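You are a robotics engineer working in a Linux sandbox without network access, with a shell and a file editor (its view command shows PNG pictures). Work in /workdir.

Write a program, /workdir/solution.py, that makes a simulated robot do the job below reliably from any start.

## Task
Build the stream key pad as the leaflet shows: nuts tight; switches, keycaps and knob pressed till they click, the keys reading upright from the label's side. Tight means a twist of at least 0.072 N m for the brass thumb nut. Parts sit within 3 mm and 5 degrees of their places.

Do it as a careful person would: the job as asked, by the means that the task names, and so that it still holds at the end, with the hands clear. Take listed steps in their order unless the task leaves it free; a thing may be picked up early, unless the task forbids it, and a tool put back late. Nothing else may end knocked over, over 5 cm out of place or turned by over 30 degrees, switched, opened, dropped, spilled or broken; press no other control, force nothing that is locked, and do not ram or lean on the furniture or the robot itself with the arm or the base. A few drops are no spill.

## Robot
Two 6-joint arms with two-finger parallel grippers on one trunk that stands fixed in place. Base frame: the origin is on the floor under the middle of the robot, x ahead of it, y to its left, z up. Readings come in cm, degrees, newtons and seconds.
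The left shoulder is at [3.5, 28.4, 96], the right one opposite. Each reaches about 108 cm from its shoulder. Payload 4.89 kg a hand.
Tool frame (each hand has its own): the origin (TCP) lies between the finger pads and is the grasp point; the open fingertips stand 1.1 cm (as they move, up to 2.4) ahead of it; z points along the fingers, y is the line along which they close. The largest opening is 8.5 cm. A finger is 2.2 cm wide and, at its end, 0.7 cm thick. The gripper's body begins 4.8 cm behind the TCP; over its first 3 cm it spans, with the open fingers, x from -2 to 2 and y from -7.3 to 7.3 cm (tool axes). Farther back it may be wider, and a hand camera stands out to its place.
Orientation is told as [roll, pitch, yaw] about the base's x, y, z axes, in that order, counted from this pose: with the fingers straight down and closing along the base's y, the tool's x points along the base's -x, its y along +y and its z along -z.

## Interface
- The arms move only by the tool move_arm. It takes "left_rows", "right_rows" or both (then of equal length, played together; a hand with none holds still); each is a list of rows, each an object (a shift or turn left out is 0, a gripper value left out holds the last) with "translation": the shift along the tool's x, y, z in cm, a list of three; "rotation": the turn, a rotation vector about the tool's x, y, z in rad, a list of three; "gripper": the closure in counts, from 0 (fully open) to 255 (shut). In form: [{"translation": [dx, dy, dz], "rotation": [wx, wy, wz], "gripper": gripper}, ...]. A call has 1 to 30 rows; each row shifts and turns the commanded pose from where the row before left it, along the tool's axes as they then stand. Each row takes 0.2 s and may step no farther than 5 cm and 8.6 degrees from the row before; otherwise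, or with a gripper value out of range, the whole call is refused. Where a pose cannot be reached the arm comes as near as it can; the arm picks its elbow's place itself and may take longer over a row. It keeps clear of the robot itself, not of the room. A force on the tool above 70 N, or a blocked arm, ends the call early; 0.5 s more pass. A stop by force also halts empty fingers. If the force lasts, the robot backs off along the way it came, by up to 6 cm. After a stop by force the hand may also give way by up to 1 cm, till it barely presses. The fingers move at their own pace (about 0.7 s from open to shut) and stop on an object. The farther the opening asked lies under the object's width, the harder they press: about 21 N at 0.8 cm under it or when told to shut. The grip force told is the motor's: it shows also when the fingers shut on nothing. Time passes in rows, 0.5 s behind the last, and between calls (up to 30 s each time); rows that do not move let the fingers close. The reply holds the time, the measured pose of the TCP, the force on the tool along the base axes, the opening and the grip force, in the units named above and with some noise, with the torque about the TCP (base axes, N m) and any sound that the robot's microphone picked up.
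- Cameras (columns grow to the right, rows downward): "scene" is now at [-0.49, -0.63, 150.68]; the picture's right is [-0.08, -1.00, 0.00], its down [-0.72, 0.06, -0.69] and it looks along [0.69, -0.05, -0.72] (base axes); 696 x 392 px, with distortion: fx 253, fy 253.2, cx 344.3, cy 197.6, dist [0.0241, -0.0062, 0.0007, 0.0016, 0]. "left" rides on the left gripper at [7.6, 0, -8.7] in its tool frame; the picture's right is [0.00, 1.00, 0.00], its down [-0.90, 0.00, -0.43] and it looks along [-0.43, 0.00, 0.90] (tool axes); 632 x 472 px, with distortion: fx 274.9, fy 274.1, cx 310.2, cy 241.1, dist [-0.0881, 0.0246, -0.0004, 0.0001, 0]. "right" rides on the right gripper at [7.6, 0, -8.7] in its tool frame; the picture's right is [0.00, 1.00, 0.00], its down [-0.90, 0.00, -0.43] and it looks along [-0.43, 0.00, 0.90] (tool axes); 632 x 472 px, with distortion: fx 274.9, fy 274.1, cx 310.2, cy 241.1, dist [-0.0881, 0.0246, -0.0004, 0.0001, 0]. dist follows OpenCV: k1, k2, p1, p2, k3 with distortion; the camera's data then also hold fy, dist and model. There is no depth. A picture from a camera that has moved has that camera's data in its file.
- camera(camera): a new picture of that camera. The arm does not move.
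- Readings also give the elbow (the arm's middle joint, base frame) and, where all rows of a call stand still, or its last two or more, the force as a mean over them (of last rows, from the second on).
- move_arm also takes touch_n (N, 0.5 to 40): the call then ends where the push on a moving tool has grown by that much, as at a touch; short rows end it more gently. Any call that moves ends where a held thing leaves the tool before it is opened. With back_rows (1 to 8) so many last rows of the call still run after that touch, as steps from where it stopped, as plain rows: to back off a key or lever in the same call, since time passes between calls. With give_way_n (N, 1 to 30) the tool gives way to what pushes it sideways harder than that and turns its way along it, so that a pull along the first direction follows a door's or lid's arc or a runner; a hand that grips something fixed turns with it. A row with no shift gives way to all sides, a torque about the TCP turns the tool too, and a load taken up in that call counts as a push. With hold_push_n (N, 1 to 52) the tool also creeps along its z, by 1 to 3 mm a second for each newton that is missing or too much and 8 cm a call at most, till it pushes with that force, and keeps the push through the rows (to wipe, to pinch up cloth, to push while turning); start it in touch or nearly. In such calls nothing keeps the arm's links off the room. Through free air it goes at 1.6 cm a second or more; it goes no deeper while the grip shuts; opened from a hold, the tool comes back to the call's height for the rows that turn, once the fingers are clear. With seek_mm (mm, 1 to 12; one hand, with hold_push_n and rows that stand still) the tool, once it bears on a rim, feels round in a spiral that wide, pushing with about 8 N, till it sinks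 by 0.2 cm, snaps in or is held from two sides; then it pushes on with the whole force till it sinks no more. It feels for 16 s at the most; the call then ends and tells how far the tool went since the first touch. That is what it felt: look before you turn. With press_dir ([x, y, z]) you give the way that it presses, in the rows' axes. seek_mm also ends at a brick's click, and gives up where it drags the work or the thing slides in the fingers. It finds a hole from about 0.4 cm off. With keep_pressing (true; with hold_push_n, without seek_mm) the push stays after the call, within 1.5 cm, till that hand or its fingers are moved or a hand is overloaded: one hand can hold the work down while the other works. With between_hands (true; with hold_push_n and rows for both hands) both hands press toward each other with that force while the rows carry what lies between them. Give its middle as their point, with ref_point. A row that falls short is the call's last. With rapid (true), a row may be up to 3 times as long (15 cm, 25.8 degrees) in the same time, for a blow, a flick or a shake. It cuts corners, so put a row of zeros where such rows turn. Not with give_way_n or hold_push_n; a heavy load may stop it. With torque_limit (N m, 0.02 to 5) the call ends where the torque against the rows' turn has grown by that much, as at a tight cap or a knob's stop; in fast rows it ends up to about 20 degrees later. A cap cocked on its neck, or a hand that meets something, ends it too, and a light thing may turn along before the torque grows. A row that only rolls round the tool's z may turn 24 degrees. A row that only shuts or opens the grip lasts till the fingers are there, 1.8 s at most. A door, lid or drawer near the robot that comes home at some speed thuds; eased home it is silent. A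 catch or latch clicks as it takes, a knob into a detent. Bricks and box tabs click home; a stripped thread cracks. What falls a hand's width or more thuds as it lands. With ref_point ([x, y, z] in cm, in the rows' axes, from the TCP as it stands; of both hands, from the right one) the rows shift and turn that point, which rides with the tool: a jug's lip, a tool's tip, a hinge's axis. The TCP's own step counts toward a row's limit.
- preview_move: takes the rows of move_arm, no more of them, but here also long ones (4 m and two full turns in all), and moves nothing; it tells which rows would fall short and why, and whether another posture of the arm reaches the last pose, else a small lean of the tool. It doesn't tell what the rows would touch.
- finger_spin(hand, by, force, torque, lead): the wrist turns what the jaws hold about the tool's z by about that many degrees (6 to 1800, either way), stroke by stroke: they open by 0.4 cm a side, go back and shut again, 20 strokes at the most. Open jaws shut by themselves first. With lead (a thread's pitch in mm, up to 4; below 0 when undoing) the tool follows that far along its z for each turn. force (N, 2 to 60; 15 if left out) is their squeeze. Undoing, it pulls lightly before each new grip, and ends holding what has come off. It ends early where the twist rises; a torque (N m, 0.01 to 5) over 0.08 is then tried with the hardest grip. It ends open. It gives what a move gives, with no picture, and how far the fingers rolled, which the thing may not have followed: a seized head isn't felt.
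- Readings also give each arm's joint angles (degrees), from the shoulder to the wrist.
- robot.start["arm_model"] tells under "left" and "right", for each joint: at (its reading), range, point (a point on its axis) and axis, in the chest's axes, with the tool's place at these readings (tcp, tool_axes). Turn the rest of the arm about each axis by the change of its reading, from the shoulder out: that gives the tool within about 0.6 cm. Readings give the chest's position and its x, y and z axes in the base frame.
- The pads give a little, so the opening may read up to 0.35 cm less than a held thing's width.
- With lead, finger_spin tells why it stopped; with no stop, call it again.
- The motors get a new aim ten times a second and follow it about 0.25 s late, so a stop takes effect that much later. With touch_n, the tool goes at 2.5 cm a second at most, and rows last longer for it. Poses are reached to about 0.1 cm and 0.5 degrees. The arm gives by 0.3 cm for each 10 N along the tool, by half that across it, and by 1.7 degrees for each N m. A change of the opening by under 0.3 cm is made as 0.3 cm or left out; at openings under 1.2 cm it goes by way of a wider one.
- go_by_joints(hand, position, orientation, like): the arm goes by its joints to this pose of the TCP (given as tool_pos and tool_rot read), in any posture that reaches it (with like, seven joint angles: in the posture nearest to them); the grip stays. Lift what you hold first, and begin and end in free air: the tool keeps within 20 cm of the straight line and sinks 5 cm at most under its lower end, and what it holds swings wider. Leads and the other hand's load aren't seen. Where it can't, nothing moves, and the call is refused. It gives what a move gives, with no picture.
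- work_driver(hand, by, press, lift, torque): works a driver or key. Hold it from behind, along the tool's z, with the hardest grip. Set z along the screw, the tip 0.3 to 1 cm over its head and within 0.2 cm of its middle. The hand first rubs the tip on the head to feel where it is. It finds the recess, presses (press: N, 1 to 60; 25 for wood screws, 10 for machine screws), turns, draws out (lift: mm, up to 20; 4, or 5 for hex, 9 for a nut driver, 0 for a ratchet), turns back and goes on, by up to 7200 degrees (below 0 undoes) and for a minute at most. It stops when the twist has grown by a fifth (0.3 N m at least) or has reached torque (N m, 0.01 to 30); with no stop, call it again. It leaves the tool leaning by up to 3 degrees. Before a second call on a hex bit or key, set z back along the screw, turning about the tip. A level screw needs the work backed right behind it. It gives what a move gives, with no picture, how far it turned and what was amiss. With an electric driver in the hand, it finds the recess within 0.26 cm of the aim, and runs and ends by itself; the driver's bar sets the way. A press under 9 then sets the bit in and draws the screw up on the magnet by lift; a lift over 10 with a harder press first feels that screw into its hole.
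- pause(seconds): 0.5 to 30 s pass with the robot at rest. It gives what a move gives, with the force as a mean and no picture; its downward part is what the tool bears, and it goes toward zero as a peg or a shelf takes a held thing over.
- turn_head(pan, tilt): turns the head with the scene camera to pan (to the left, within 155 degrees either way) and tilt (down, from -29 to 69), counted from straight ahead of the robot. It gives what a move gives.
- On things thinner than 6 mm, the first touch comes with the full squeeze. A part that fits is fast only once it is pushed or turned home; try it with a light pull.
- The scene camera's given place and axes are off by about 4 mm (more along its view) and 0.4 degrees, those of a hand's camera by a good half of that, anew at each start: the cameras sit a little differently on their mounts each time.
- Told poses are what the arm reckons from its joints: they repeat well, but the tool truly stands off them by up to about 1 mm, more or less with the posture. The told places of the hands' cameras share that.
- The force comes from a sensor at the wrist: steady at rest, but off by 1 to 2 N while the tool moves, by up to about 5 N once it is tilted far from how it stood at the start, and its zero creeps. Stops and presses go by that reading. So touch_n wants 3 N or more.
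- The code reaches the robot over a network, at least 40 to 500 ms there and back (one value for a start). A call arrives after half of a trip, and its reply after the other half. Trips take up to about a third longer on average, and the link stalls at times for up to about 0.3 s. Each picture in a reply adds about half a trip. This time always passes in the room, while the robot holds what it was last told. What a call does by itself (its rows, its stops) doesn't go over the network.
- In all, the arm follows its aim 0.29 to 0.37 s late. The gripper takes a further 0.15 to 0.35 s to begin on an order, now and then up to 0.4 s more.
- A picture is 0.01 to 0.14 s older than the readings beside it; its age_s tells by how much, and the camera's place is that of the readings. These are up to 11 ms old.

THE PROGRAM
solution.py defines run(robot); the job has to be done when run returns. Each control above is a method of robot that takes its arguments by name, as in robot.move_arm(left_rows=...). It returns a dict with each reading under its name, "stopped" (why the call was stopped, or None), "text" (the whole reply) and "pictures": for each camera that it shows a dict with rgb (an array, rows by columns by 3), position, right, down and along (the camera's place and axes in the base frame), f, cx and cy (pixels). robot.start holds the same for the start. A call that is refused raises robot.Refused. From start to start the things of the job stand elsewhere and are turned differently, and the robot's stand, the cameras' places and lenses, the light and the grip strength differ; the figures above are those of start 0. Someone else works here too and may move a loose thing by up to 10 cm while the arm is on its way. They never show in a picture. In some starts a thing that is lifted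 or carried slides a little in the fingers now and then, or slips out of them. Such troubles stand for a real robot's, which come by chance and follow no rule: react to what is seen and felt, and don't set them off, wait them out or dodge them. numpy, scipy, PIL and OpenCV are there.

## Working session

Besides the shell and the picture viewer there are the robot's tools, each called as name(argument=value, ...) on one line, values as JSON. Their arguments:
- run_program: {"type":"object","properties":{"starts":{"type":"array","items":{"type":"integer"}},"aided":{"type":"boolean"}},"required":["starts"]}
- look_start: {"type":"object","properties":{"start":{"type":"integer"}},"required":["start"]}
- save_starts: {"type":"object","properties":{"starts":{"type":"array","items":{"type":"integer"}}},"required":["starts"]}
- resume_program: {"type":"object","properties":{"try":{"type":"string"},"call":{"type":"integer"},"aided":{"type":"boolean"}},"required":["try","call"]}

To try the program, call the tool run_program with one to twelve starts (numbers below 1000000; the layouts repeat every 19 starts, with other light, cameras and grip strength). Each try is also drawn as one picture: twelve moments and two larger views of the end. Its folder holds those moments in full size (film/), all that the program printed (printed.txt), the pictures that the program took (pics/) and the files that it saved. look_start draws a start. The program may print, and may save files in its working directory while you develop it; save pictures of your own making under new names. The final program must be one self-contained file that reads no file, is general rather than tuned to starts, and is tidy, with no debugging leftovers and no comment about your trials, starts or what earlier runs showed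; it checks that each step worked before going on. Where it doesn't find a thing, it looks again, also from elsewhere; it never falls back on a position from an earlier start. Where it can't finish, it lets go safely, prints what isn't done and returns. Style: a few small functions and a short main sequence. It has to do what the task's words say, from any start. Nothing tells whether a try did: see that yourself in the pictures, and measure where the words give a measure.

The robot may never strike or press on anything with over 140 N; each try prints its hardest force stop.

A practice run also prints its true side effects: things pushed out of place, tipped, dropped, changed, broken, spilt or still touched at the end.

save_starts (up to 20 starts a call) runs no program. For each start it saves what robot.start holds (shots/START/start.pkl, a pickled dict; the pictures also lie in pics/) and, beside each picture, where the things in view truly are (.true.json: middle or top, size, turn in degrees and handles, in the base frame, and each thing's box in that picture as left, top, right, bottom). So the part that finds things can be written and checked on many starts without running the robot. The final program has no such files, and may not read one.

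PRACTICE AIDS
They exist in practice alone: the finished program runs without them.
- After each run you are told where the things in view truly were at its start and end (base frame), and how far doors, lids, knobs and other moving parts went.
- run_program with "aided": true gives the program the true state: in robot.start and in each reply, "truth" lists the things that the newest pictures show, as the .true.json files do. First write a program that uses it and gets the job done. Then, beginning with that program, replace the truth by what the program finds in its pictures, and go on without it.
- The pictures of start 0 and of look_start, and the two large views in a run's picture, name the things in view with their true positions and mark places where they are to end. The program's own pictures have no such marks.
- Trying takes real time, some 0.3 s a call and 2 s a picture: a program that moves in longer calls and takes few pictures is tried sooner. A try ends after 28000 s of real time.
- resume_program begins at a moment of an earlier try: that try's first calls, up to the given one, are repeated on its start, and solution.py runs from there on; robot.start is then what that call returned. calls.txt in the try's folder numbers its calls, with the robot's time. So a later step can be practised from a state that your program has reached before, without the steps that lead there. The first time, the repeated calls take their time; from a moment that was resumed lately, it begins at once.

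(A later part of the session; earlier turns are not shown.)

```bash
cd /workdir && cat src/d_find.py
```

```text
# ---------------------------------------------------------------- finding things in pictures

COLOURS = {  # ranges of hue (degrees), saturation and brightness
    'red': ((-12, 16), (0.46, 1), (40, 999)), 'pink': ((-28, -2), (0.2, 0.5), (100, 999)),
    'blue': ((205, 240), (0.36, 1), (50, 999)), 'green': ((100, 170), (0.18, 1), (40, 999)),
    'yellow': ((36, 62), (0.5, 1), (50, 999)), 'brass': ((24, 46), (0.5, 1), (25, 999)),
    'wood': ((24, 62), (0.15, 0.46), (80, 999)), 'grey': ((-60, 300), (0, 0.16), (80, 999)),
    'dark': ((-60, 300), (0, 0.46), (1, 82)),
}
CELL = 0.2
GRID = level_grid(pose((81, -4, 73.1)), 33, 48, CELL)


def hsv(rgb):
    h, s, v = cv2.split(cv2.cvtColor(np.maximum(rgb, 0).astype(np.float32), cv2.COLOR_RGB2HSV))
    return (h + 60) % 360 - 60, s, v


def coloured(rgb, colour):
    return np.all([(low <= c) & (c <= high) for c, (low, high) in zip(hsv(rgb), COLOURS[colour])], 0)


def mosaic(views):
    """The table from above, black where unseen. A cell takes one of its darker colours, which drops the glare."""
    layers = []
    for view in views:
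        pixels, ray = view.project(GRID), view.pose[:3, 3] - GRID
        seen = view.shows(pixels) & (norm(ray[..., :2], axis=2) < 1.4 * ray[..., 2])
        layers.append(np.where(seen[..., None], view.sample(pixels).clip(1), np.nan))
    count = np.isfinite(layers).sum(0)
    return np.where(count > 1, np.take_along_axis(np.sort(layers, 0), count[None] // 3, 0)[0], 0)


def opened(mask, size):
    """A mask without what is thinner than `size` cells."""
    return cv2.morphologyEx(mask.astype(np.uint8), cv2.MORPH_OPEN, np.ones((size, size))) > 0


def grown(mask, margin):
    return cv2.distanceTransform((~mask).astype(np.uint8), cv2.DIST_L2, 3) * CELL <= margin


def closed(mask, radius):
    return ~grown(~grown(mask, radius), radius)


def larger(mask, area):
    """The patches of a mask that exceed some area."""
    labels = cv2.connectedComponents(mask.astype(np.uint8))[1]
    return (np.bincount(labels.ravel()) * CELL ** 2 > area)[labels] & mask


def footprint(points, margin=0.0):
    """The cells of the grid under some points' convex hull."""
    cells = (np.asarray(points)[:, :2] - GRID[0, 0, :2]) / (CELL, -CELL)
    mask = cv2.fillConvexPoly(np.zeros(GRID.shape[:2], np.uint8), cv2.convexHull(cells.round().astype(np.int32)), 1)
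    return grown(mask > 0, margin)


def patches(mask):
    """The connected patches of a mask, largest first, each as its rows and columns."""
    count, labels = cv2.connectedComponents(mask.astype(np.uint8))
    order = np.argsort(-np.bincount(labels.ravel())[1:]) + 1
    return [np.nonzero(labels == k) for k in order[:60]]


def find_board(picture, views):
    cells = max(patches(opened(coloured(picture, 'wood'), 5)), key=lambda cells: (GRID[cells][:, 0] > 66).sum())
    centre, size, yaw = cv2.minAreaRect(GRID[cells][:, :2].astype(np.float32))
    T, share = fit(SHAPES['kit board'], pose((*centre, BOARD), wrap(yaw, 90) - 90), views, PLANAR)
    if share < 0.25:
        raise Failed('the kit board is not in view')
    return T


def find_bystanders(picture, around):
    """The cells covered by large things, such as the leaflet, without small things that lie just in front of them."""
    level = (40 * np.log(picture.mean(2) + 10)).astype(np.uint8)
    odd = ~(coloured(picture, 'grey') | coloured(picture, 'wood'))
    large = larger(grown((odd | (cv2.absdiff(level, cv2.medianBlur(level, 21)) > 3)) & around, 0.3), 25)
    small = opened(odd, 4) & ~larger(opened(odd, 4), 14)
    return closed(large, 3) & np.maximum.accumulate(closed(larger(large & ~grown(small, 1.4), 5), 3), axis=1)


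def find_strip(mask):
    """The pose of the strip as large as a layer that best matches a mask."""
    x, y = np.meshgrid(np.arange(-50, 51) * CELL, np.arange(50, -51, -1) * CELL)
    best = -1, None
    for yaw in range(0, 180, 3):
        u, v, _ = np.abs(apply(pose(yaw=-yaw), np.stack([x, y, 0 * x], -1))).transpose(2, 0, 1)
        inside, beside = (u < 8.4) & (v < 2.3), (u < 8.4) & (v > 2.9) & (v < 4.1)
        score = cv2.filter2D(mask.astype(np.float32), -1, inside / inside.sum() - 0.6 * beside / beside.sum())
        best = max(best, (score.max(), pose(GRID.reshape(-1, 3)[score.argmax()], yaw)), key=lambda b: b[0])
    return best[1]


def search_layer(part, near, views):
    """The pose of a layer near a place, however it leans, that covers its colour and no more. It is bred from random ones."""
    inside, around = (level_grid(pose((0, 0, 0.2)), x, y, 1).reshape(-1, 3) for x, y in ((8, 2), (9, 3)))
    around = around[(np.abs(around[:, :2]) > (8.5, 2.5)).any(1)]
    masks = [cv2.GaussianBlur(2 * coloured(view.rgb, part.colour).astype(np.float32) - 1, (0, 0), 3) for view in views]

    def score(poses):
        R, total = Rotation.from_euler('ZYX', poses[:, 3:], degrees=True).as_matrix(), 0
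        for view, mask in zip(views, masks):
            pixels = [view.project(points @ R.transpose(0, 2, 1) + poses[:, None, :3]) for points in (inside, around)]
            own, other = ((view.sample(p, mask) * view.shows(p)).mean(1) for p in pixels)
            ray = view.pose[:3, 3] - poses[:, :3]
            total += (own - other) * np.minimum(0.35, np.abs((R[:, :, 2] * ray).sum(1)) / norm(ray, axis=1))
        return total

    random, spread = np.random.default_rng(0), np.array([2.5, 2.5, 1, 8, 5, 45])
    poses = np.array([[*near[:2, 3], BOARD + 1.5, yaw_of(near), 0, 0]])
    for scale in 0.65 ** np.arange(8):
        poses = np.r_[poses, random.choice(poses, 2000) + scale * spread * random.normal(size=(2000, 6))]
        poses = poses[np.argsort(-score(poses))[:60]]
    return pose(poses[0, :3], *poses[0, 3:5], wrap(poses[0, 5], 180))


def levelled(kind, T, share, views):
    """Takes a part as lying level where that explains the pictures about as well as a slight tilt."""
    guesses = [pose((*T[:2, 3], z), yaw_of(T)) for z in (T[2, 3], apply(T, corners(kind))[:, 2].min())]
    level = best_fit(SHAPES[kind], guesses, views, LEVEL, (3, 2, 1.5, 1.5))
    return level if tilt_of(T) < 14 and level[1] > share - 0.1 else (T, share)


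def fit_long(kind, guesses, views):
    """The pose of the base or a layer from rough ones that may be turned end for end, and its share on edges."""
    guesses = [T @ pose(yaw=yaw) for T, yaw in product(guesses, (0, 180))]
    guesses += [fit(SHAPES[kind], T, views, LEVEL, (12, 9, 6))[0] for T in guesses]
    return levelled(kind, *best_fit(SHAPES[kind], guesses, views, FREE), views)


def has_label(T, view):
    """Whether the white label shows on the front of a base at T."""
    pixels = view.project(level_grid(T @ pose((0, -2.78, 0.82), roll=90), 7.5, 0.2, 0.1))
    if view.shows(pixels).mean() < 0.7:
        raise Failed("the base's side is hidden")
    grey = np.where(view.shows(pixels).all(0), view.sample(pixels).min(2).mean(0), np.nan)
    return np.nanmedian(grey[40:111]) - np.nanmedian(np.r_[grey[:25], grey[-25:]]) > 22


class Patch:
    """A view's colours around a small part: label 1 for the part's own colour and 2 for black."""

    def __init__(self, part, view, at):
        self.view, self.kind = view, part.kind
        reach = int(2.4 * view.focal[0] / norm(view.pose[:3, 3] - at))
        self.corner = view.project(at).round() - reach
        pixels = self.corner + np.dstack(np.meshgrid(*2 * [np.arange(2 * reach + 1)]))
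        rgb, self.shown = view.sample(pixels), view.shows(pixels)
        dark, own = coloured(rgb, 'dark') & self.shown, coloured(rgb, part.colour) & self.shown
        self.body = self.middle_patch(own | dark if part.kind == 'switch' else own)
        if part.kind == 'knob':
            self.labels, self.sure = np.where(dark, 2, 1) * self.shown, np.zeros_like(own)
        else:
            self.sure = self.body & own if part.kind == 'switch' else self.body
            self.labels = np.where(self.sure, 1, 2 * dark)

    @staticmethod
    def middle_patch(mask):
        """The filled outline of the patch in the middle of a mask."""
        mask = cv2.morphologyEx(mask.astype(np.uint8), cv2.MORPH_CLOSE, np.ones((3, 3)))
        mask = cv2.morphologyEx(mask, cv2.MORPH_OPEN, cv2.getStructuringElement(cv2.MORPH_ELLIPSE, (5, 5)))
        found, filled = [np.c_[p[::-1]] for p in patches(mask)], np.zeros_like(mask)
        if found:
            nearest = max(found, key=lambda p: np.exp(-25 * norm(p / len(mask) - 0.5, axis=1) ** 2).sum())
            cv2.fillConvexPoly(filled, cv2.convexHull(nearest.astype(np.int32)), 1)
        return filled > 0

    def ray(self):
        middle = self.corner + np.mean(np.nonzero(self.body), 1)[::-1]
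        return self.view.pose[:3, 3], self.view.pose[:3, :3] @ self.view.rays(middle)[0]

    def overlap(self, T):
        shape, drawn, eye = SHAPES[self.kind], np.zeros(self.labels.shape, np.uint8), (inv(T) @ self.view.pose)[2, 3]
        pieces = zip(shape.solids + list(shape.rims), (2, 1) if self.kind == 'knob' else (1, 1, 2 - (self.kind == 'nut'), 2))
        for piece, label in sorted(pieces, key=lambda p: -abs(p[0][:, 2].mean() - eye)):
            pixels = (self.view.project(apply(T, piece)) - self.corner) * 8
            cv2.fillConvexPoly(drawn, cv2.convexHull(pixels.astype(np.int32)), label, shift=3)
        return np.count_nonzero(drawn & self.labels) / (np.count_nonzero((drawn | self.sure) * self.shown) + 10)


def orientations(kind):
    """Ways that a small part may be turned, about 15 degrees apart."""
    k = np.arange(160)
    ups = zip(np.degrees(np.arccos(1 - k / 79.5)), 137.5 * k)
    spins = range(0, 90, 15) if SYMMETRY[kind] else [0]
    return [pose(yaw=way, pitch=tilt) @ pose(yaw=spin) for tilt, way in ups for spin in spins]


def read_legend(colour, T, views):
    """For a keycap turned by 0, 90, 180 and 270 degrees from T: how well its word reads upright (1 at best)."""
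    word = np.zeros((61, 133), np.float32)
    cv2.polylines(word, [np.reshape(s, (-1, 2)) * (1, -1) + (66, 30) for s in LEGENDS[colour]], False, 1, 7)
    word = cv2.GaussianBlur(word, (0, 0), 4)[::3, ::3] * (-1 if colour == 'yellow' else 1)
    scores = []
    for view in views:
        eye = (inv(T) @ view.pose)[:3, 3]
        if eye[2] > 0.5 * norm(eye):
            top = view.sample(view.project(level_grid(T @ pose((0, 0, 0.95)), 0.81, 0.81, 0.03)))[..., 1]
            scores.append([cv2.matchTemplate(np.rot90(top, -k)[11:-11].copy(), word, cv2.TM_CCOEFF_NORMED).max() for k in range(4)])
    return np.mean(scores, 0) if scores else np.full(4, 0.5)


def nudged(T, score):
    """A pose shifted step by step for as long as its score grows."""
    for step in (0.3, 0.2, 0.1):
        for axis in np.eye(3):
            T = max((pose(axis * d) @ T for d in (0, step, -step)), key=score)
    return T


def triangulate(part, at, views):
    """The middle of a small part near a place, with the patches that show it."""
    for _ in range(2):
        marks = [m for m in (Patch(part, view, at) for view in views) if m.body.any()]
        if len(marks) < 2:
            return at, []
        across = [(np.eye(3) - np.outer(d, d), eye) for eye, d in (m.ray() for m in marks)]
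        centre = np.linalg.solve(sum(a for a, _ in across), sum(a @ eye for a, eye in across))
        if norm(centre - at) > 4.5:
            return at, []
        at = centre
    return at, marks


def fit_small(part, at, views):
    """The pose of a small part near a place, however it lies, and how well it matches (1 at best)."""
    centre, marks = triangulate(part, at, views)
    if not marks:
        return pose(at), 0.0
    middle, guesses = 0.47 * corners(part.kind)[:, 2].max(), []

    def overlap(T):
        return np.mean([m.overlap(T) for m in marks])

    def score(T, share):
        legend = read_legend(part.colour, T, views).max() if part.kind == 'keycap' else 0.5
        return (share + overlap(T)) / 2 + 0.2 * (legend - 0.5)

    for _ in range(2):
        ranked = sorted((pose(centre) @ R @ pose((0, 0, -middle)) for R in orientations(part.kind)), key=overlap, reverse=True)
        chosen = ranked[:5] + [next(T for T in ranked if low <= tilt_of(T) < low + 30) for low in range(0, 180, 30)]
        guesses += [nudged(T, overlap) for T in chosen + [next(T for T in ranked if tilt_of(T) < 1)]]
        centre = apply(max(guesses, key=overlap), (0, 0, middle))
    turn = 0.2 if SYMMETRY[part.kind] else FIXED
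    fits = [fit(SHAPES[part.kind], T, views, FREE[:5] + (turn,), (4, 4, 3, 3, 2, 1.5)) for T in guesses]
    T, share = levelled(part.kind, *max(fits, key=lambda f: score(*f)), views)
    if part.kind == 'keycap':
        T = T @ pose(yaw=90 * read_legend(part.colour, T, views).argmax())
    return T, score(T, share)


def identify(part, at, views):
    """The pose of a small part, if it is this one that lies near a place and not one of the others."""
    T, score = fit_small(part, at, views)
    rivals = (other for other in [NUTS[0], KNOB] + SWITCHES + KEYCAPS if other[:2] != part[:2])
    if score > 0.82 or score > 0.5 and all(fit_small(other, at, views)[1] < score for other in rivals):
        return T
```

```bash
cd /workdir && cat tools/trace.py tools/mk.sh scratch/drop.py; grep -nE 'DROP|long|grasp|slide|pad|track|TROUBLE' runs/020_start111/log.txt | cut -c1-230 | tail -50
```

```text
# ---- development tracing (not part of the final program)
import pickle as _pk, time as _tm
_LOG, _SHOTS = [], []
K = np.array([1, 1, 1, 57.3, 57.3, 57.3])
def log(*a):
    _LOG.append(' '.join(f'{x:.2f}' if isinstance(x, (float, np.floating)) else str(np.round(x, 2).tolist()) if isinstance(x, np.ndarray) else str(x) for x in a))
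def sh(T):
    return f'{np.round(T[:3,3],2).tolist()} y{yaw_of(T):.1f} t{tilt_of(T):.1f}'
_N = [0]
class _Robot:
    def __init__(s, r): s._r = r; s.start = r.start; s.Refused = r.Refused
    def __getattr__(s, n):
        def f(**k):
            r = getattr(s._r, n)(**k); _N[0] += 1
            if n == 'camera':
                _LOG.append(f'  #{_N[0]} shot {len(_SHOTS)}')
                return r
            h = k.get('hand') or ('left' if 'left_rows' in k else 'right')
            known = ('clock', 'left_', 'right_', 'chest', 'head pan', 'left joints', 'right joints')
            extra = ' / '.join(l for l in r['text'].split('\n') if not l.startswith(known)).replace('the force on the tool changed by as much as was asked; the commanded pose now lies on the row\'s line, as far along as the tool got', 'touch')
            o = {a: b for a, b in k.items() if not a.endswith('rows') and a != 'hand'}
            if 'clock' in r:
                _LOG.append(f"  #{_N[0]} {r['clock']} {h[0]} {'' if n == 'move_arm' else n}{o or ''} {r[h+'_tool_pos']} {r[h+'_tool_rot']} F{r[h+'_contact_force']} Tz{r[h+'_wrist_torque'][2]} w{r[h+'_gripper_width']} {r[h+'_finger_force']} {extra}".replace(', ', ','))
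            return r
        return f
_look = Hand.look
def _traced_look(self):
    pic = {}
    cam = self.robot.camera
    def grab(**k):
        r = cam(**k); pic.update(r['pictures'][self.side]); pic['truth'] = r.get('truth'); return r
    self.robot.__dict__['camera'] = grab
    try: v = _look(self)
    finally: del self.robot.__dict__['camera']
    v.index = len(_SHOTS)
    _SHOTS.append(dict(pic={k: x for k, x in pic.items() if k != 'rgb'}, call=_N[0], side=self.side, opening=self.opening, err=self.mount_error.copy(), gain=self.gain.copy(), fits=[],
                       png=cv2.imencode('.jpg', pic['rgb'], [cv2.IMWRITE_JPEG_QUALITY, 97, cv2.IMWRITE_JPEG_SAMPLING_FACTOR, cv2.IMWRITE_JPEG_SAMPLING_FACTOR_444])[1].tobytes()))
    return v
Hand.look = _traced_look
_fit = fit
def fit(shape, T, views, *a, **k):
    T1, q = _fit(shape, T, views, *a, **k)
    name = [n for n, s in SHAPES.items() if s is shape]
    for v in views:
        if hasattr(v, 'index'): f = _SHOTS[v.index]['fits']; f.append((name[0] if name else tuple(shape), T1, q)); del f[:-2]
    return T1, q
_fit_small = fit_small
def fit_small(part, at, views):
    T, q = _fit_small(part, at, views)
    log('  small', title(part), sh(T), q)
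    if q > 0.6:
        for v in views: _SHOTS[v.index]['fits'] = [(part.kind, T, q)]
    return T, q
DEV_SECURE = lambda part: False
_STATES = []
_persist = persist
def persist(bench, step, part):
    if bench.picture is not None:
        st = {k: v for k, v in bench.__dict__.items() if k not in ('hands', 'working')}
        st['picture'] = bench.picture.clip(0, 255).round().astype(np.uint8)
        for k in ('loose', 'homes', 'tries'): st[k] = {tuple(p): v for p, v in st[k].items()}
        st['mounted'] = [tuple(p) for p in st['mounted']]
        hs = [{k: h.__dict__[k] for k in ('mount_error', 'gain', 'offset', 'calibrated')} for h in bench.hands]
        _STATES.append(dict(call=_N[0], step=STEPS.index((step, part)), state=_pk.dumps((st, hs, bench.hands.index(bench.working)))))
    log('STEP', STEPS.index((step, part)), title(part), 'call', _N[0], 'clock', bench.working.reply['clock'] if bench.working else 0)
    return _persist(bench, step, part)
_run = run
def run(robot):
    t = _tm.time()
    try: _run(_Robot(robot))
    except Exception:
        import traceback; _LOG.append(traceback.format_exc()); print(traceback.format_exc()[-600:])
    finally:
        _LOG.append(f'real {_tm.time() - t:.0f}')
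        open('log.txt', 'w').write('\n'.join(_LOG) + '\n'); _pk.dump(_SHOTS, open('shots.pkl', 'wb')); _pk.dump(_STATES, open('states.pkl', 'wb'))
#!/bin/bash
# solution.py with tracing; an optional experiment file replaces run()
cd /workdir
cat src/[a-y]_*.py $1 tools/trace.py > solution.py
python3 -c "import solution"

_DROPPED, _RNG = set(), []
_lower = lower_onto_seat
def lower_onto_seat(bench, hand):
    part = hand.hold.part
    if not _RNG: _RNG.append(np.random.default_rng(int(1000 * abs(bench.hands[0].robot.start['left_tool_pos'][0] + bench.pad[0, 3]))))
    rng = _RNG[0]
    if part not in _DROPPED and (_DROPPED.add(part) or DROPS(part, rng)):
        goal = bench.seat(part, hand.hold.turn) @ inv(hand.hold.grip); goal = raised(goal, HOVER - goal[2, 3]); u = rng.random()
        first = pose(5 * bench.pad[:3, 1]) @ goal
        if u < 0.4:
            way = hand.path(hand.pose, first, 1.0); at = way[-1 - int(rng.random() * min(len(way), 12))]
        else:
            at = pose(rng.uniform(-5.3, 5.3) * bench.pad[:3, 1]) @ goal
        hand.move(at if hand.reaches(at) else goal)
        log('DROP', title(part), untwist(inv(goal) @ hand.pose) * K)
        hand.hold = None; hand.set_opening(hand.opening + 2.0)
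        raise Failed(f'practice drop of the {title(part)}')
    return _lower(bench, hand)
302:  long plate [73.51, 19.45, 73.53] y-90.3 t0.0 0.92
303:grasp plate left [73.51, 19.45, 73.53] y-90.3 t0.0 cost 0.78 open 6.20 turn 0 [-0.0, 0.0, 2.1, 0.0, 0.0, 180.01]
311:DROP plate [7.56, -0.76, 0.04, 0.07, -0.29, -62.21]
313:TROUBLE practice drop of the plate
352:  long plate [62.47, 18.7, 72.18] y-90.2 t15.4 0.41
359:  long plate [77.04, 0.26, 74.27] y117.8 t0.0 0.64
360:grasp plate left [77.04, 0.26, 74.27] y117.8 t0.0 cost 26.69 open 6.20 turn 0 [0.0, 0.0, 2.1, 0.0, -0.0, 180.01]
371:track [-0.22, 0.19, -0.09, -0.0, 0.0, -0.07] 0.54 z 72.61
372:track [-0.18, 0.19, -0.09, -0.0, 0.0, -0.1] 0.51 z 72.61
373:TROUBLE the pad has moved
410:pad [73.64, 19.39, 72.41] y-90.4 t3.4 0.85
411:move pad to [71.06, -13.05, 72.7] y75.0 t0.0
412:grasp base left [73.64, 19.39, 72.41] y-90.4 t3.4 cost 0.86 open 6.95 turn 180 [0.0, -0.0, 2.46, 0.0, -0.0, -0.0]
418:TROUBLE the fingers missed the base
452:pad [73.61, 19.39, 72.46] y-90.6 t3.5 0.88
453:move pad to [71.04, -13.05, 72.7] y75.0 t0.0
454:grasp base left [73.61, 19.39, 72.46] y-90.6 t3.5 cost 4.86 open 6.95 turn 180 [0.0, 0.0, 2.46, -0.0, -0.0, 0.0]
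460:TROUBLE the fingers missed the base
494:pad [73.57, 19.39, 72.42] y-90.7 t3.5 0.89
495:move pad to [71.08, -13.07, 72.7] y75.0 t0.0
496:grasp base left [73.57, 19.39, 72.42] y-90.7 t3.5 cost 7.61 open 6.95 turn 180 [1.5, 0.0, 2.46, 0.0, -0.0, 0.0]
502:TROUBLE the fingers missed the base
536:pad [73.44, 19.5, 72.64] y-90.6 t0.0 0.75
537:move pad to [71.05, -13.03, 72.7] y75.0 t0.0
538:grasp base left [73.44, 19.5, 72.64] y-90.6 t0.0 cost 7.72 open 6.95 turn 180 [-1.5, 0.0, 2.46, 0.0, -0.0, 0.0]
544:TROUBLE the fingers missed the base
578:pad [73.64, 19.41, 72.41] y-90.8 t3.5 0.89
579:move pad to [71.04, -13.03, 72.7] y75.0 t0.0
580:grasp base left [73.64, 19.41, 72.41] y-90.8 t3.5 cost 11.18 open 6.95 turn 180 [-3.0, 0.0, 2.46, 0.0, -0.0, -0.0]
586:TROUBLE the fingers missed the base
620:pad [73.62, 19.4, 72.43] y-90.9 t3.6 0.87
621:move pad to [71.04, -13.07, 72.7] y75.0 t0.0
622:grasp base left [73.62, 19.4, 72.43] y-90.9 t3.6 cost 11.62 open 6.95 turn 180 [1.77, 0.0, 2.44, 0.0, 10.0, 0.0]
628:TROUBLE the fingers missed the base
662:pad [73.63, 19.4, 72.42] y-91.0 t3.5 0.89
663:move pad to [71.07, -13.04, 72.7] y75.0 t0.0
664:grasp base left [73.63, 19.4, 72.42] y-91.0 t3.5 cost 13.68 open 6.95 turn 180 [-1.5, 0.0, 2.46, 0.0, -0.0, 0.0]
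670:TROUBLE the fingers missed the base
704:pad [73.6, 19.36, 72.43] y-91.1 t3.4 0.87
705:move pad to [71.06, -13.03, 72.7] y75.0 t0.0
706:grasp base left [73.6, 19.36, 72.43] y-91.1 t3.4 cost 15.32 open 6.95 turn 180 [2.08, -0.0, 2.51, -0.0, 20.0, -0.0]
712:TROUBLE the fingers missed the base
746:pad [73.59, 19.4, 72.43] y-91.3 t3.4 0.86
747:move pad to [71.03, -13.05, 72.7] y75.0 t0.0
748:grasp base left [73.59, 19.4, 72.43] y-91.3 t3.4 cost 16.78 open 6.95 turn 180 [-0.0, -0.0, 2.46, -0.0, -0.0, 0.0]
754:TROUBLE the fingers missed the base
788:pad [73.57, 19.37, 72.42] y-91.8 t3.5 0.87
789:move pad to [71.06, -12.94, 72.7] y75.0 t0.0
790:grasp base left [73.57, 19.37, 72.42] y-91.8 t3.5 cost 17.07 open 6.95 turn 180 [-3.0, -0.0, 2.46, -0.0, -0.0, -0.0]
796:TROUBLE the fingers missed the base
```

```bash
cd /workdir && sed -n 280,420p runs/020_start111/log.txt | grep -v shot | cut -c1-200; ls runs/020_start111/ runs/020_start111/film; cat tools/at.py
```

```text
  #246 376.5 r  [75.27,3.88,79.28] [-0.2,0.6,-62.7] F[0.1,-0.3,0.0] Tz0.0 w1.21 22.5 
  #247 379.2 r {'touch_n': 3} [75.31,3.9,77.23] [-0.2,0.7,-62.7] F[0.1,-0.2,-0.2] Tz0.0 w1.21 22.7 stopped in row 11 (right hand): touch
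down [-0.01, 0.02, -0.07, 0.16, 0.06, 0.03]
  #248 380.5 r  [75.31,3.9,77.23] [-0.2,0.7,-62.7] F[0.1,-0.4,0.0] Tz0.0 w2.54 0.1 
  #249 381.8 r  [75.28,3.9,79.72] [-0.2,0.7,-62.7] F[0.4,-0.3,-0.9] Tz-0.01 w2.54 0.0 
  #250 382.8 r  [75.28,3.89,80.23] [-0.2,0.7,-62.7] F[0.3,-0.3,-0.8] Tz-0.01 w2.54 0.1 
  #251 384.1 r  [72.76,-2.03,80.24] [0.1,0.0,-62.2] F[0.4,-0.1,-0.1] Tz0.01 w3.0 0.0 
  #253 385.7 r  [81.63,2.58,80.25] [0.0,-0.1,-62.2] F[0.2,-0.2,0.3] Tz-0.01 w3.0 0.1 
colour 0.92
track [0.01, -0.04, 0.15, 0.0, -0.0, -0.12] 0.82 z 72.85
sits circuit board [0.01, -0.0, 0.06, 0.53, 0.18, 0.03] 0.82
STEP 2 plate call 254 clock 385.70
  #255 388.0 r  [81.62,2.61,85.91] [0.1,-0.1,-62.2] F[0.6,-0.2,-0.4] Tz0.0 w3.0 0.0 
  #256 391.3 r  [48.01,-42.03,95.75] [0.1,0.0,0.0] F[0.4,0.2,-0.1] Tz0.0 w3.0 0.1 
  #257 394.4 l  [73.6,19.56,82.38] [-0.1,0.4,-77.8] F[0.4,0.6,-0.9] Tz-0.02 w6.51 0.0 
  #259 397.4 l  [73.56,19.58,82.38] [0.2,0.0,-7.5] F[0.0,0.0,-0.6] Tz-0.02 w6.51 0.0 
  #261 400.4 l  [73.59,19.56,82.41] [0.2,0.0,62.5] F[0.9,0.0,-0.9] Tz-0.02 w6.51 0.0 
  long plate [73.51, 19.45, 73.53] y-90.3 t0.0 0.92
grasp plate left [73.51, 19.45, 73.53] y-90.3 t0.0 cost 0.78 open 6.20 turn 0 [-0.0, 0.0, 2.1, 0.0, 0.0, 180.01]
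  #263 403.7 l  [73.44,19.54,80.19] [0.1,-0.1,89.8] F[0.7,0.5,0.1] Tz0.0 w6.24 0.0 
  #264 405.0 l  [73.56,19.54,77.6] [0.1,-0.1,89.8] F[-0.1,-0.2,-0.4] Tz0.0 w6.24 0.1 
  #265 406.9 l {'touch_n': 4} [73.55,19.52,75.58] [0.1,-0.1,89.8] F[-0.1,-0.5,-0.3] Tz0.01 w6.24 0.0 
  #266 408.4 l  [73.55,19.53,75.57] [0.1,0.4,89.8] F[0.0,0.0,-0.7] Tz0.0 w4.8 21.9 
  #267 409.2 l  [73.55,19.53,75.57] [0.1,0.4,89.8] F[0.3,0.1,-0.5] Tz-0.01 w4.8 21.2 
  #268 410.7 l  [73.56,19.48,80.33] [0.1,0.4,89.8] F[0.5,0.4,-1.4] Tz-0.03 w4.8 21.5 
  #269 414.0 l  [73.02,6.83,80.31] [0.2,-0.1,-0.1] F[0.2,0.8,-2.4] Tz-0.02 w4.8 21.3 
DROP plate [7.56, -0.76, 0.04, 0.07, -0.29, -62.21]
  #270 415.5 l  [73.02,6.83,80.31] [0.2,-0.1,-0.1] F[0.2,0.7,-1.5] Tz-0.02 w6.86 0.1 
TROUBLE practice drop of the plate
  #271 417.1 l  [63.0,9.87,95.97] [0.2,-0.1,-0.1] F[0.4,-0.2,-0.4] Tz-0.03 w8.5 0.0 
  #273 419.1 l  [82.96,3.83,96.01] [0.3,-15.0,-0.1] F[0.8,0.7,0.0] Tz-0.05 w8.5 0.1 
  #275 421.6 l  [85.02,17.76,95.94] [0.1,-15.1,-0.1] F[1.1,-0.2,0.1] Tz-0.02 w8.5 0.1 
  #277 423.3 l  [83.05,33.87,95.95] [0.0,-15.1,-0.1] F[1.0,0.6,0.3] Tz-0.04 w8.5 0.0 
  #279 426.2 l  [63.02,31.9,96.02] [0.0,0.0,-0.1] F[0.3,-0.9,-0.6] Tz-0.01 w8.5 0.0 
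  #281 427.9 l  [47.97,42.02,96.0] [-0.1,-0.1,-0.1] F[0.4,0.1,-1.1] Tz-0.02 w8.5 0.0 
  #282 430.4 r  [63.04,-10.35,95.85] [-0.1,0.2,0.0] F[0.3,-0.8,0.1] Tz0.0 w8.5 0.0 
  #284 432.5 r  [83.05,-4.27,95.96] [0.0,-15.0,0.0] F[0.8,-0.4,0.8] Tz-0.01 w8.5 0.0 
  #286 434.1 r  [85.06,-18.34,95.96] [0.0,-15.0,0.0] F[0.9,0.0,1.0] Tz-0.02 w8.5 0.1 
  #288 435.8 r  [83.04,-34.35,95.92] [0.0,-15.0,0.0] F[1.2,0.1,0.6] Tz-0.02 w8.5 0.0 
  #290 437.8 r  [63.05,-32.29,95.9] [0.0,-0.2,-0.1] F[0.7,-0.2,0.1] Tz0.0 w8.5 0.0 
  #292 444.1 r  [47.96,-42.09,95.86] [0.0,-0.2,-0.1] F[0.7,0.0,0.1] Tz-0.01 w8.5 0.0 
  #293 448.0 l  [72.77,-1.72,80.37] [0.0,0.1,-62.4] F[-0.2,-0.2,-1.3] Tz-0.02 w3.0 0.1 
  #295 450.4 l  [81.62,2.82,80.25] [0.0,0.1,-62.4] F[0.3,0.1,-1.2] Tz-0.02 w3.0 0.1 
colour 0.36
  #297 452.4 l  [72.78,-1.78,80.27] [0.0,0.2,-27.3] F[0.4,-0.3,-1.1] Tz-0.01 w3.0 0.1 
  #299 454.0 l  [81.61,2.84,80.23] [0.0,0.1,-27.4] F[1.1,-0.2,-0.8] Tz-0.04 w3.0 0.1 
colour 0.28
  #301 456.4 l  [62.35,18.81,81.5] [0.0,0.0,-79.8] F[0.6,-0.5,-0.7] Tz-0.02 w6.51 0.0 
  #303 459.3 l  [62.36,18.8,81.58] [0.0,0.0,-9.8] F[-0.1,0.5,-0.5] Tz-0.02 w6.51 0.1 
  #305 462.3 l  [62.35,18.79,81.58] [0.1,0.0,60.1] F[0.1,-0.2,-1.5] Tz-0.01 w6.51 0.0 
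  long plate [62.47, 18.7, 72.18] y-90.2 t15.4 0.41
  #307 465.7 l  [77.17,0.51,81.96] [-0.1,0.3,49.1] F[0.2,-0.1,-1.2] Tz-0.02 w6.51 0.0 
  #309 468.6 l  [77.24,0.55,81.85] [-0.2,-0.2,-20.9] F[0.2,0.0,-1.0] Tz-0.01 w6.51 0.1 
  #311 471.6 l  [77.22,0.56,81.88] [0.2,-0.1,-90.7] F[0.4,0.6,-1.2] Tz-0.01 w6.51 0.2 
  long plate [77.04, 0.26, 74.27] y117.8 t0.0 0.64
grasp plate left [77.04, 0.26, 74.27] y117.8 t0.0 cost 26.69 open 6.20 turn 0 [0.0, 0.0, 2.1, 0.0, -0.0, 180.01]
  #313 476.2 l  [77.08,0.32,80.34] [0.2,0.0,-62.3] F[0.4,0.2,-1.0] Tz-0.01 w6.2 0.1 
  #314 477.3 l  [77.09,0.28,78.4] [0.2,-0.1,-62.4] F[1.4,-0.2,0.1] Tz-0.01 w6.2 0.1 
  #315 479.4 l {'touch_n': 4} [77.05,0.3,76.36] [0.2,-0.1,-62.4] F[0.5,-0.1,-0.3] Tz0.0 w6.2 0.1 
  #316 481.3 l  [77.08,0.29,76.39] [-0.1,0.1,-62.0] F[0.2,0.0,-0.5] Tz-0.01 w4.8 25.9 
  #317 482.2 l  [77.08,0.29,76.39] [-0.1,0.1,-62.0] F[0.5,0.0,-0.2] Tz-0.02 w4.8 25.5 
  #318 483.5 l  [77.03,0.3,80.25] [-0.1,0.0,-62.0] F[0.2,0.5,-0.9] Tz-0.03 w4.8 25.3 
  #319 484.6 l  [72.8,-1.79,80.23] [-0.1,0.1,-62.0] F[-0.1,-0.2,-1.4] Tz-0.02 w4.8 25.5 
  #321 486.1 l  [81.64,2.74,80.32] [-0.1,0.1,-62.5] F[-0.2,-0.6,-1.8] Tz-0.03 w4.8 25.1 
track [-0.22, 0.19, -0.09, -0.0, 0.0, -0.07] 0.54 z 72.61
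track [-0.18, 0.19, -0.09, -0.0, 0.0, -0.1] 0.51 z 72.61
TROUBLE the pad has moved
  #323 492.4 l  [73.47,19.49,80.32] [-0.2,-0.3,90.0] F[0.6,0.0,-1.9] Tz-0.02 w4.8 25.9 
  #324 493.7 l  [73.48,19.47,77.6] [-0.2,0.2,89.9] F[0.2,0.1,-0.2] Tz0.0 w4.8 25.2 
  #325 495.5 l {'touch_n': 3} [73.51,19.47,76.29] [-0.3,0.3,89.9] F[0.3,0.4,-0.3] Tz0.0 w4.8 25.4 stopped in row 6 (left hand): touch
  #326 496.8 l  [73.51,19.47,76.29] [-0.3,0.3,89.9] F[0.5,0.6,-0.9] Tz0.0 w6.08 0.1 
  #327 498.1 l  [73.51,19.46,78.77] [-0.3,0.3,89.9] F[0.4,0.0,-1.6] Tz-0.04 w6.08 0.1 
  #328 499.1 l  [73.47,19.47,80.28] [-0.3,0.3,89.9] F[0.5,0.2,-1.1] Tz-0.03 w6.08 0.0 
  #329 502.4 l  [64.75,8.07,96.1] [0.0,0.2,0.0] F[1.0,-0.3,-0.8] Tz-0.03 w8.46 0.1 
  #331 504.4 l  [84.7,2.17,95.95] [0.0,-14.6,0.2] F[1.2,0.0,0.3] Tz-0.01 w8.46 0.0 
  #333 506.1 l  [86.69,16.18,95.97] [0.2,-15.1,0.0] F[1.1,0.0,0.7] Tz-0.02 w8.46 0.0 
  #335 507.9 l  [84.73,32.23,96.06] [0.1,-14.8,-0.1] F[1.3,-0.2,0.2] Tz-0.02 w8.46 0.1 
  #337 509.8 l  [64.74,30.19,96.0] [-0.2,-0.1,-0.1] F[0.9,0.5,-0.8] Tz-0.02 w8.46 0.1 
  #339 511.8 l  [47.98,42.06,96.0] [0.0,0.1,-0.1] F[1.2,0.0,-1.0] Tz-0.02 w8.46 0.1 
  #340 515.2 r  [64.65,-12.06,95.93] [0.0,-0.2,0.0] F[0.2,-0.5,-0.3] Tz-0.01 w8.5 0.0 
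  #342 517.1 r  [84.7,-6.03,95.91] [0.1,-14.7,-0.1] F[0.6,-0.5,0.2] Tz0.0 w8.5 0.1 
  #344 518.7 r  [86.72,-20.02,95.89] [0.0,-14.9,-0.1] F[0.9,0.3,0.4] Tz-0.02 w8.5 0.1 
  #346 520.5 r  [84.76,-36.02,95.95] [0.0,-14.9,-0.2] F[1.2,-0.1,0.4] Tz-0.01 w8.5 0.2 
  #348 522.6 r  [64.65,-34.02,95.89] [-0.1,-0.1,-0.1] F[0.9,0.0,-0.4] Tz-0.01 w8.5 0.0 
  #350 529.5 r  [48.0,-42.16,95.91] [-0.1,-0.2,-0.1] F[0.7,-0.1,0.0] Tz-0.01 w8.5 0.0 
  #351 532.5 l  [73.62,19.43,83.16] [0.0,0.0,-77.9] F[1.2,0.6,-0.5] Tz-0.01 w6.47 0.1 
  #353 535.6 l  [73.62,19.45,83.18] [0.1,-0.1,-7.3] F[0.5,0.3,-0.6] Tz-0.02 w6.47 0.0 
  #355 538.6 l  [73.61,19.44,83.18] [0.2,0.0,62.2] F[0.3,0.7,-0.3] Tz-0.02 w6.47 0.0 
  #357 541.7 l  [66.62,19.53,81.05] [0.0,-0.2,-0.5] F[0.5,0.7,-0.5] Tz-0.01 w8.46 0.1 
pad [73.64, 19.39, 72.41] y-90.4 t3.4 0.85
move pad to [71.06, -13.05, 72.7] y75.0 t0.0
grasp base left [73.64, 19.39, 72.41] y-90.4 t3.4 cost 0.86 open 6.95 turn 180 [0.0, -0.0, 2.46, 0.0, -0.0, -0.0]
  #359 546.5 l  [73.33,19.77,80.24] [2.3,-2.3,-90.3] F[0.5,0.2,-0.7] Tz-0.02 w6.98 0.1 
  #360 547.8 l  [73.39,19.58,76.87] [2.7,-2.3,-90.3] F[0.6,0.4,-0.8] Tz-0.02 w6.98 0.0 
  #361 549.9 l {'touch_n': 4} [73.51,19.5,74.87] [2.7,-2.3,-90.3] F[0.2,-0.1,0.3] Tz0.0 w6.98 0.0 
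  #362 551.5 l  [73.46,19.49,74.98] [2.5,-2.2,-90.2] F[-1.7,0.0,2.7] Tz0.01 w4.76 4.4 
  #363 552.4 l  [73.46,19.49,74.98] [2.5,-2.2,-90.2] F[-1.5,-0.2,2.4] Tz0.01 w4.76 4.3 
TROUBLE the fingers missed the base
  #364 554.1 l  [73.46,19.49,74.98] [2.4,-2.3,-90.2] F[0.3,-0.1,-1.1] Tz-0.01 w6.04 0.1 
  #365 555.4 l  [73.44,19.58,77.35] [2.4,-2.3,-90.2] F[0.3,0.5,-0.8] Tz-0.05 w6.04 0.0 
runs/020_start111/:
calls.txt
film
film.png
log.txt
pics
printed.txt
shots.pkl
solution.py
states.pkl

runs/020_start111/film:
00_0s.png
01_45s.png
02_93s.png
03_120s.png
04_174s.png
05_256s.png
06_357s.png
07_494s.png
08_682s.png
09_797s.png
10_933s.png
11_1054s.png
# at.py zoom box cols run:pattern:nth:back ...   shows the shot(s) taken before the nth log line that matches
exec(open('/workdir/tools/dev.py').read())
import re
def shot_before(run, pat, nth, back=0):
    L=open(glob.glob(f'/workdir/runs/{run}*/log.txt')[0]).read().split('\n'); last=None; n=0
    for l in L:
        m=re.match(r'  #\d+ shot (\d+)',l)
        if m: last=int(m[1])
        elif re.search(pat,l):
            if n==nth: return last-back
            n+=1
_C={}
def view_of(run,i):
    if run not in _C: _C.clear(); _C[run]=load(run)
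    s=_C[run][i]; p=dict(s['pic']); p['rgb']=cv2.imdecode(np.frombuffer(s['png'],np.uint8),1)
    v=View(p,s['opening'],s['err'],s['gain']); v.info=s; v.pic=p
    v.fits=[(SHAPES[n] if isinstance(n,str) else Shape(*n),T,q) for n,T,q in s['fits']]; return v
if sys.argv[0].endswith('at.py'):
    k=float(sys.argv[1]); box=tuple(int(a) for a in sys.argv[2].split(',')); ims=[]; names=[]
    for a in sys.argv[4:]:
        run,pat,nth,back=a.split(':'); i=shot_before(run,pat,int(nth),int(back)); v=view_of(run,i)
        ims.append(shot(v,k,box,last=1,fits=not os.environ.get('NOFIT'))); names.append(f'{run[-2:]} #{i}')
    sheet(ims,int(sys.argv[3]),'/workdir/scratch/a.png',names)
```

```bash
cd /workdir && NOFIT=1 python3 tools/at.py 1 60,0,572,400 3 '020_start111:colour 0.36:0:1' '020_start111:colour 0.36:0:0' '020_start111:long plate .62:0:1' '020_start111:long plate .77.04:0:2' '020_start111:long plate .77.04:0:1' '020_start111:pad .73.64:0:2'
```

```text
(no output)
```

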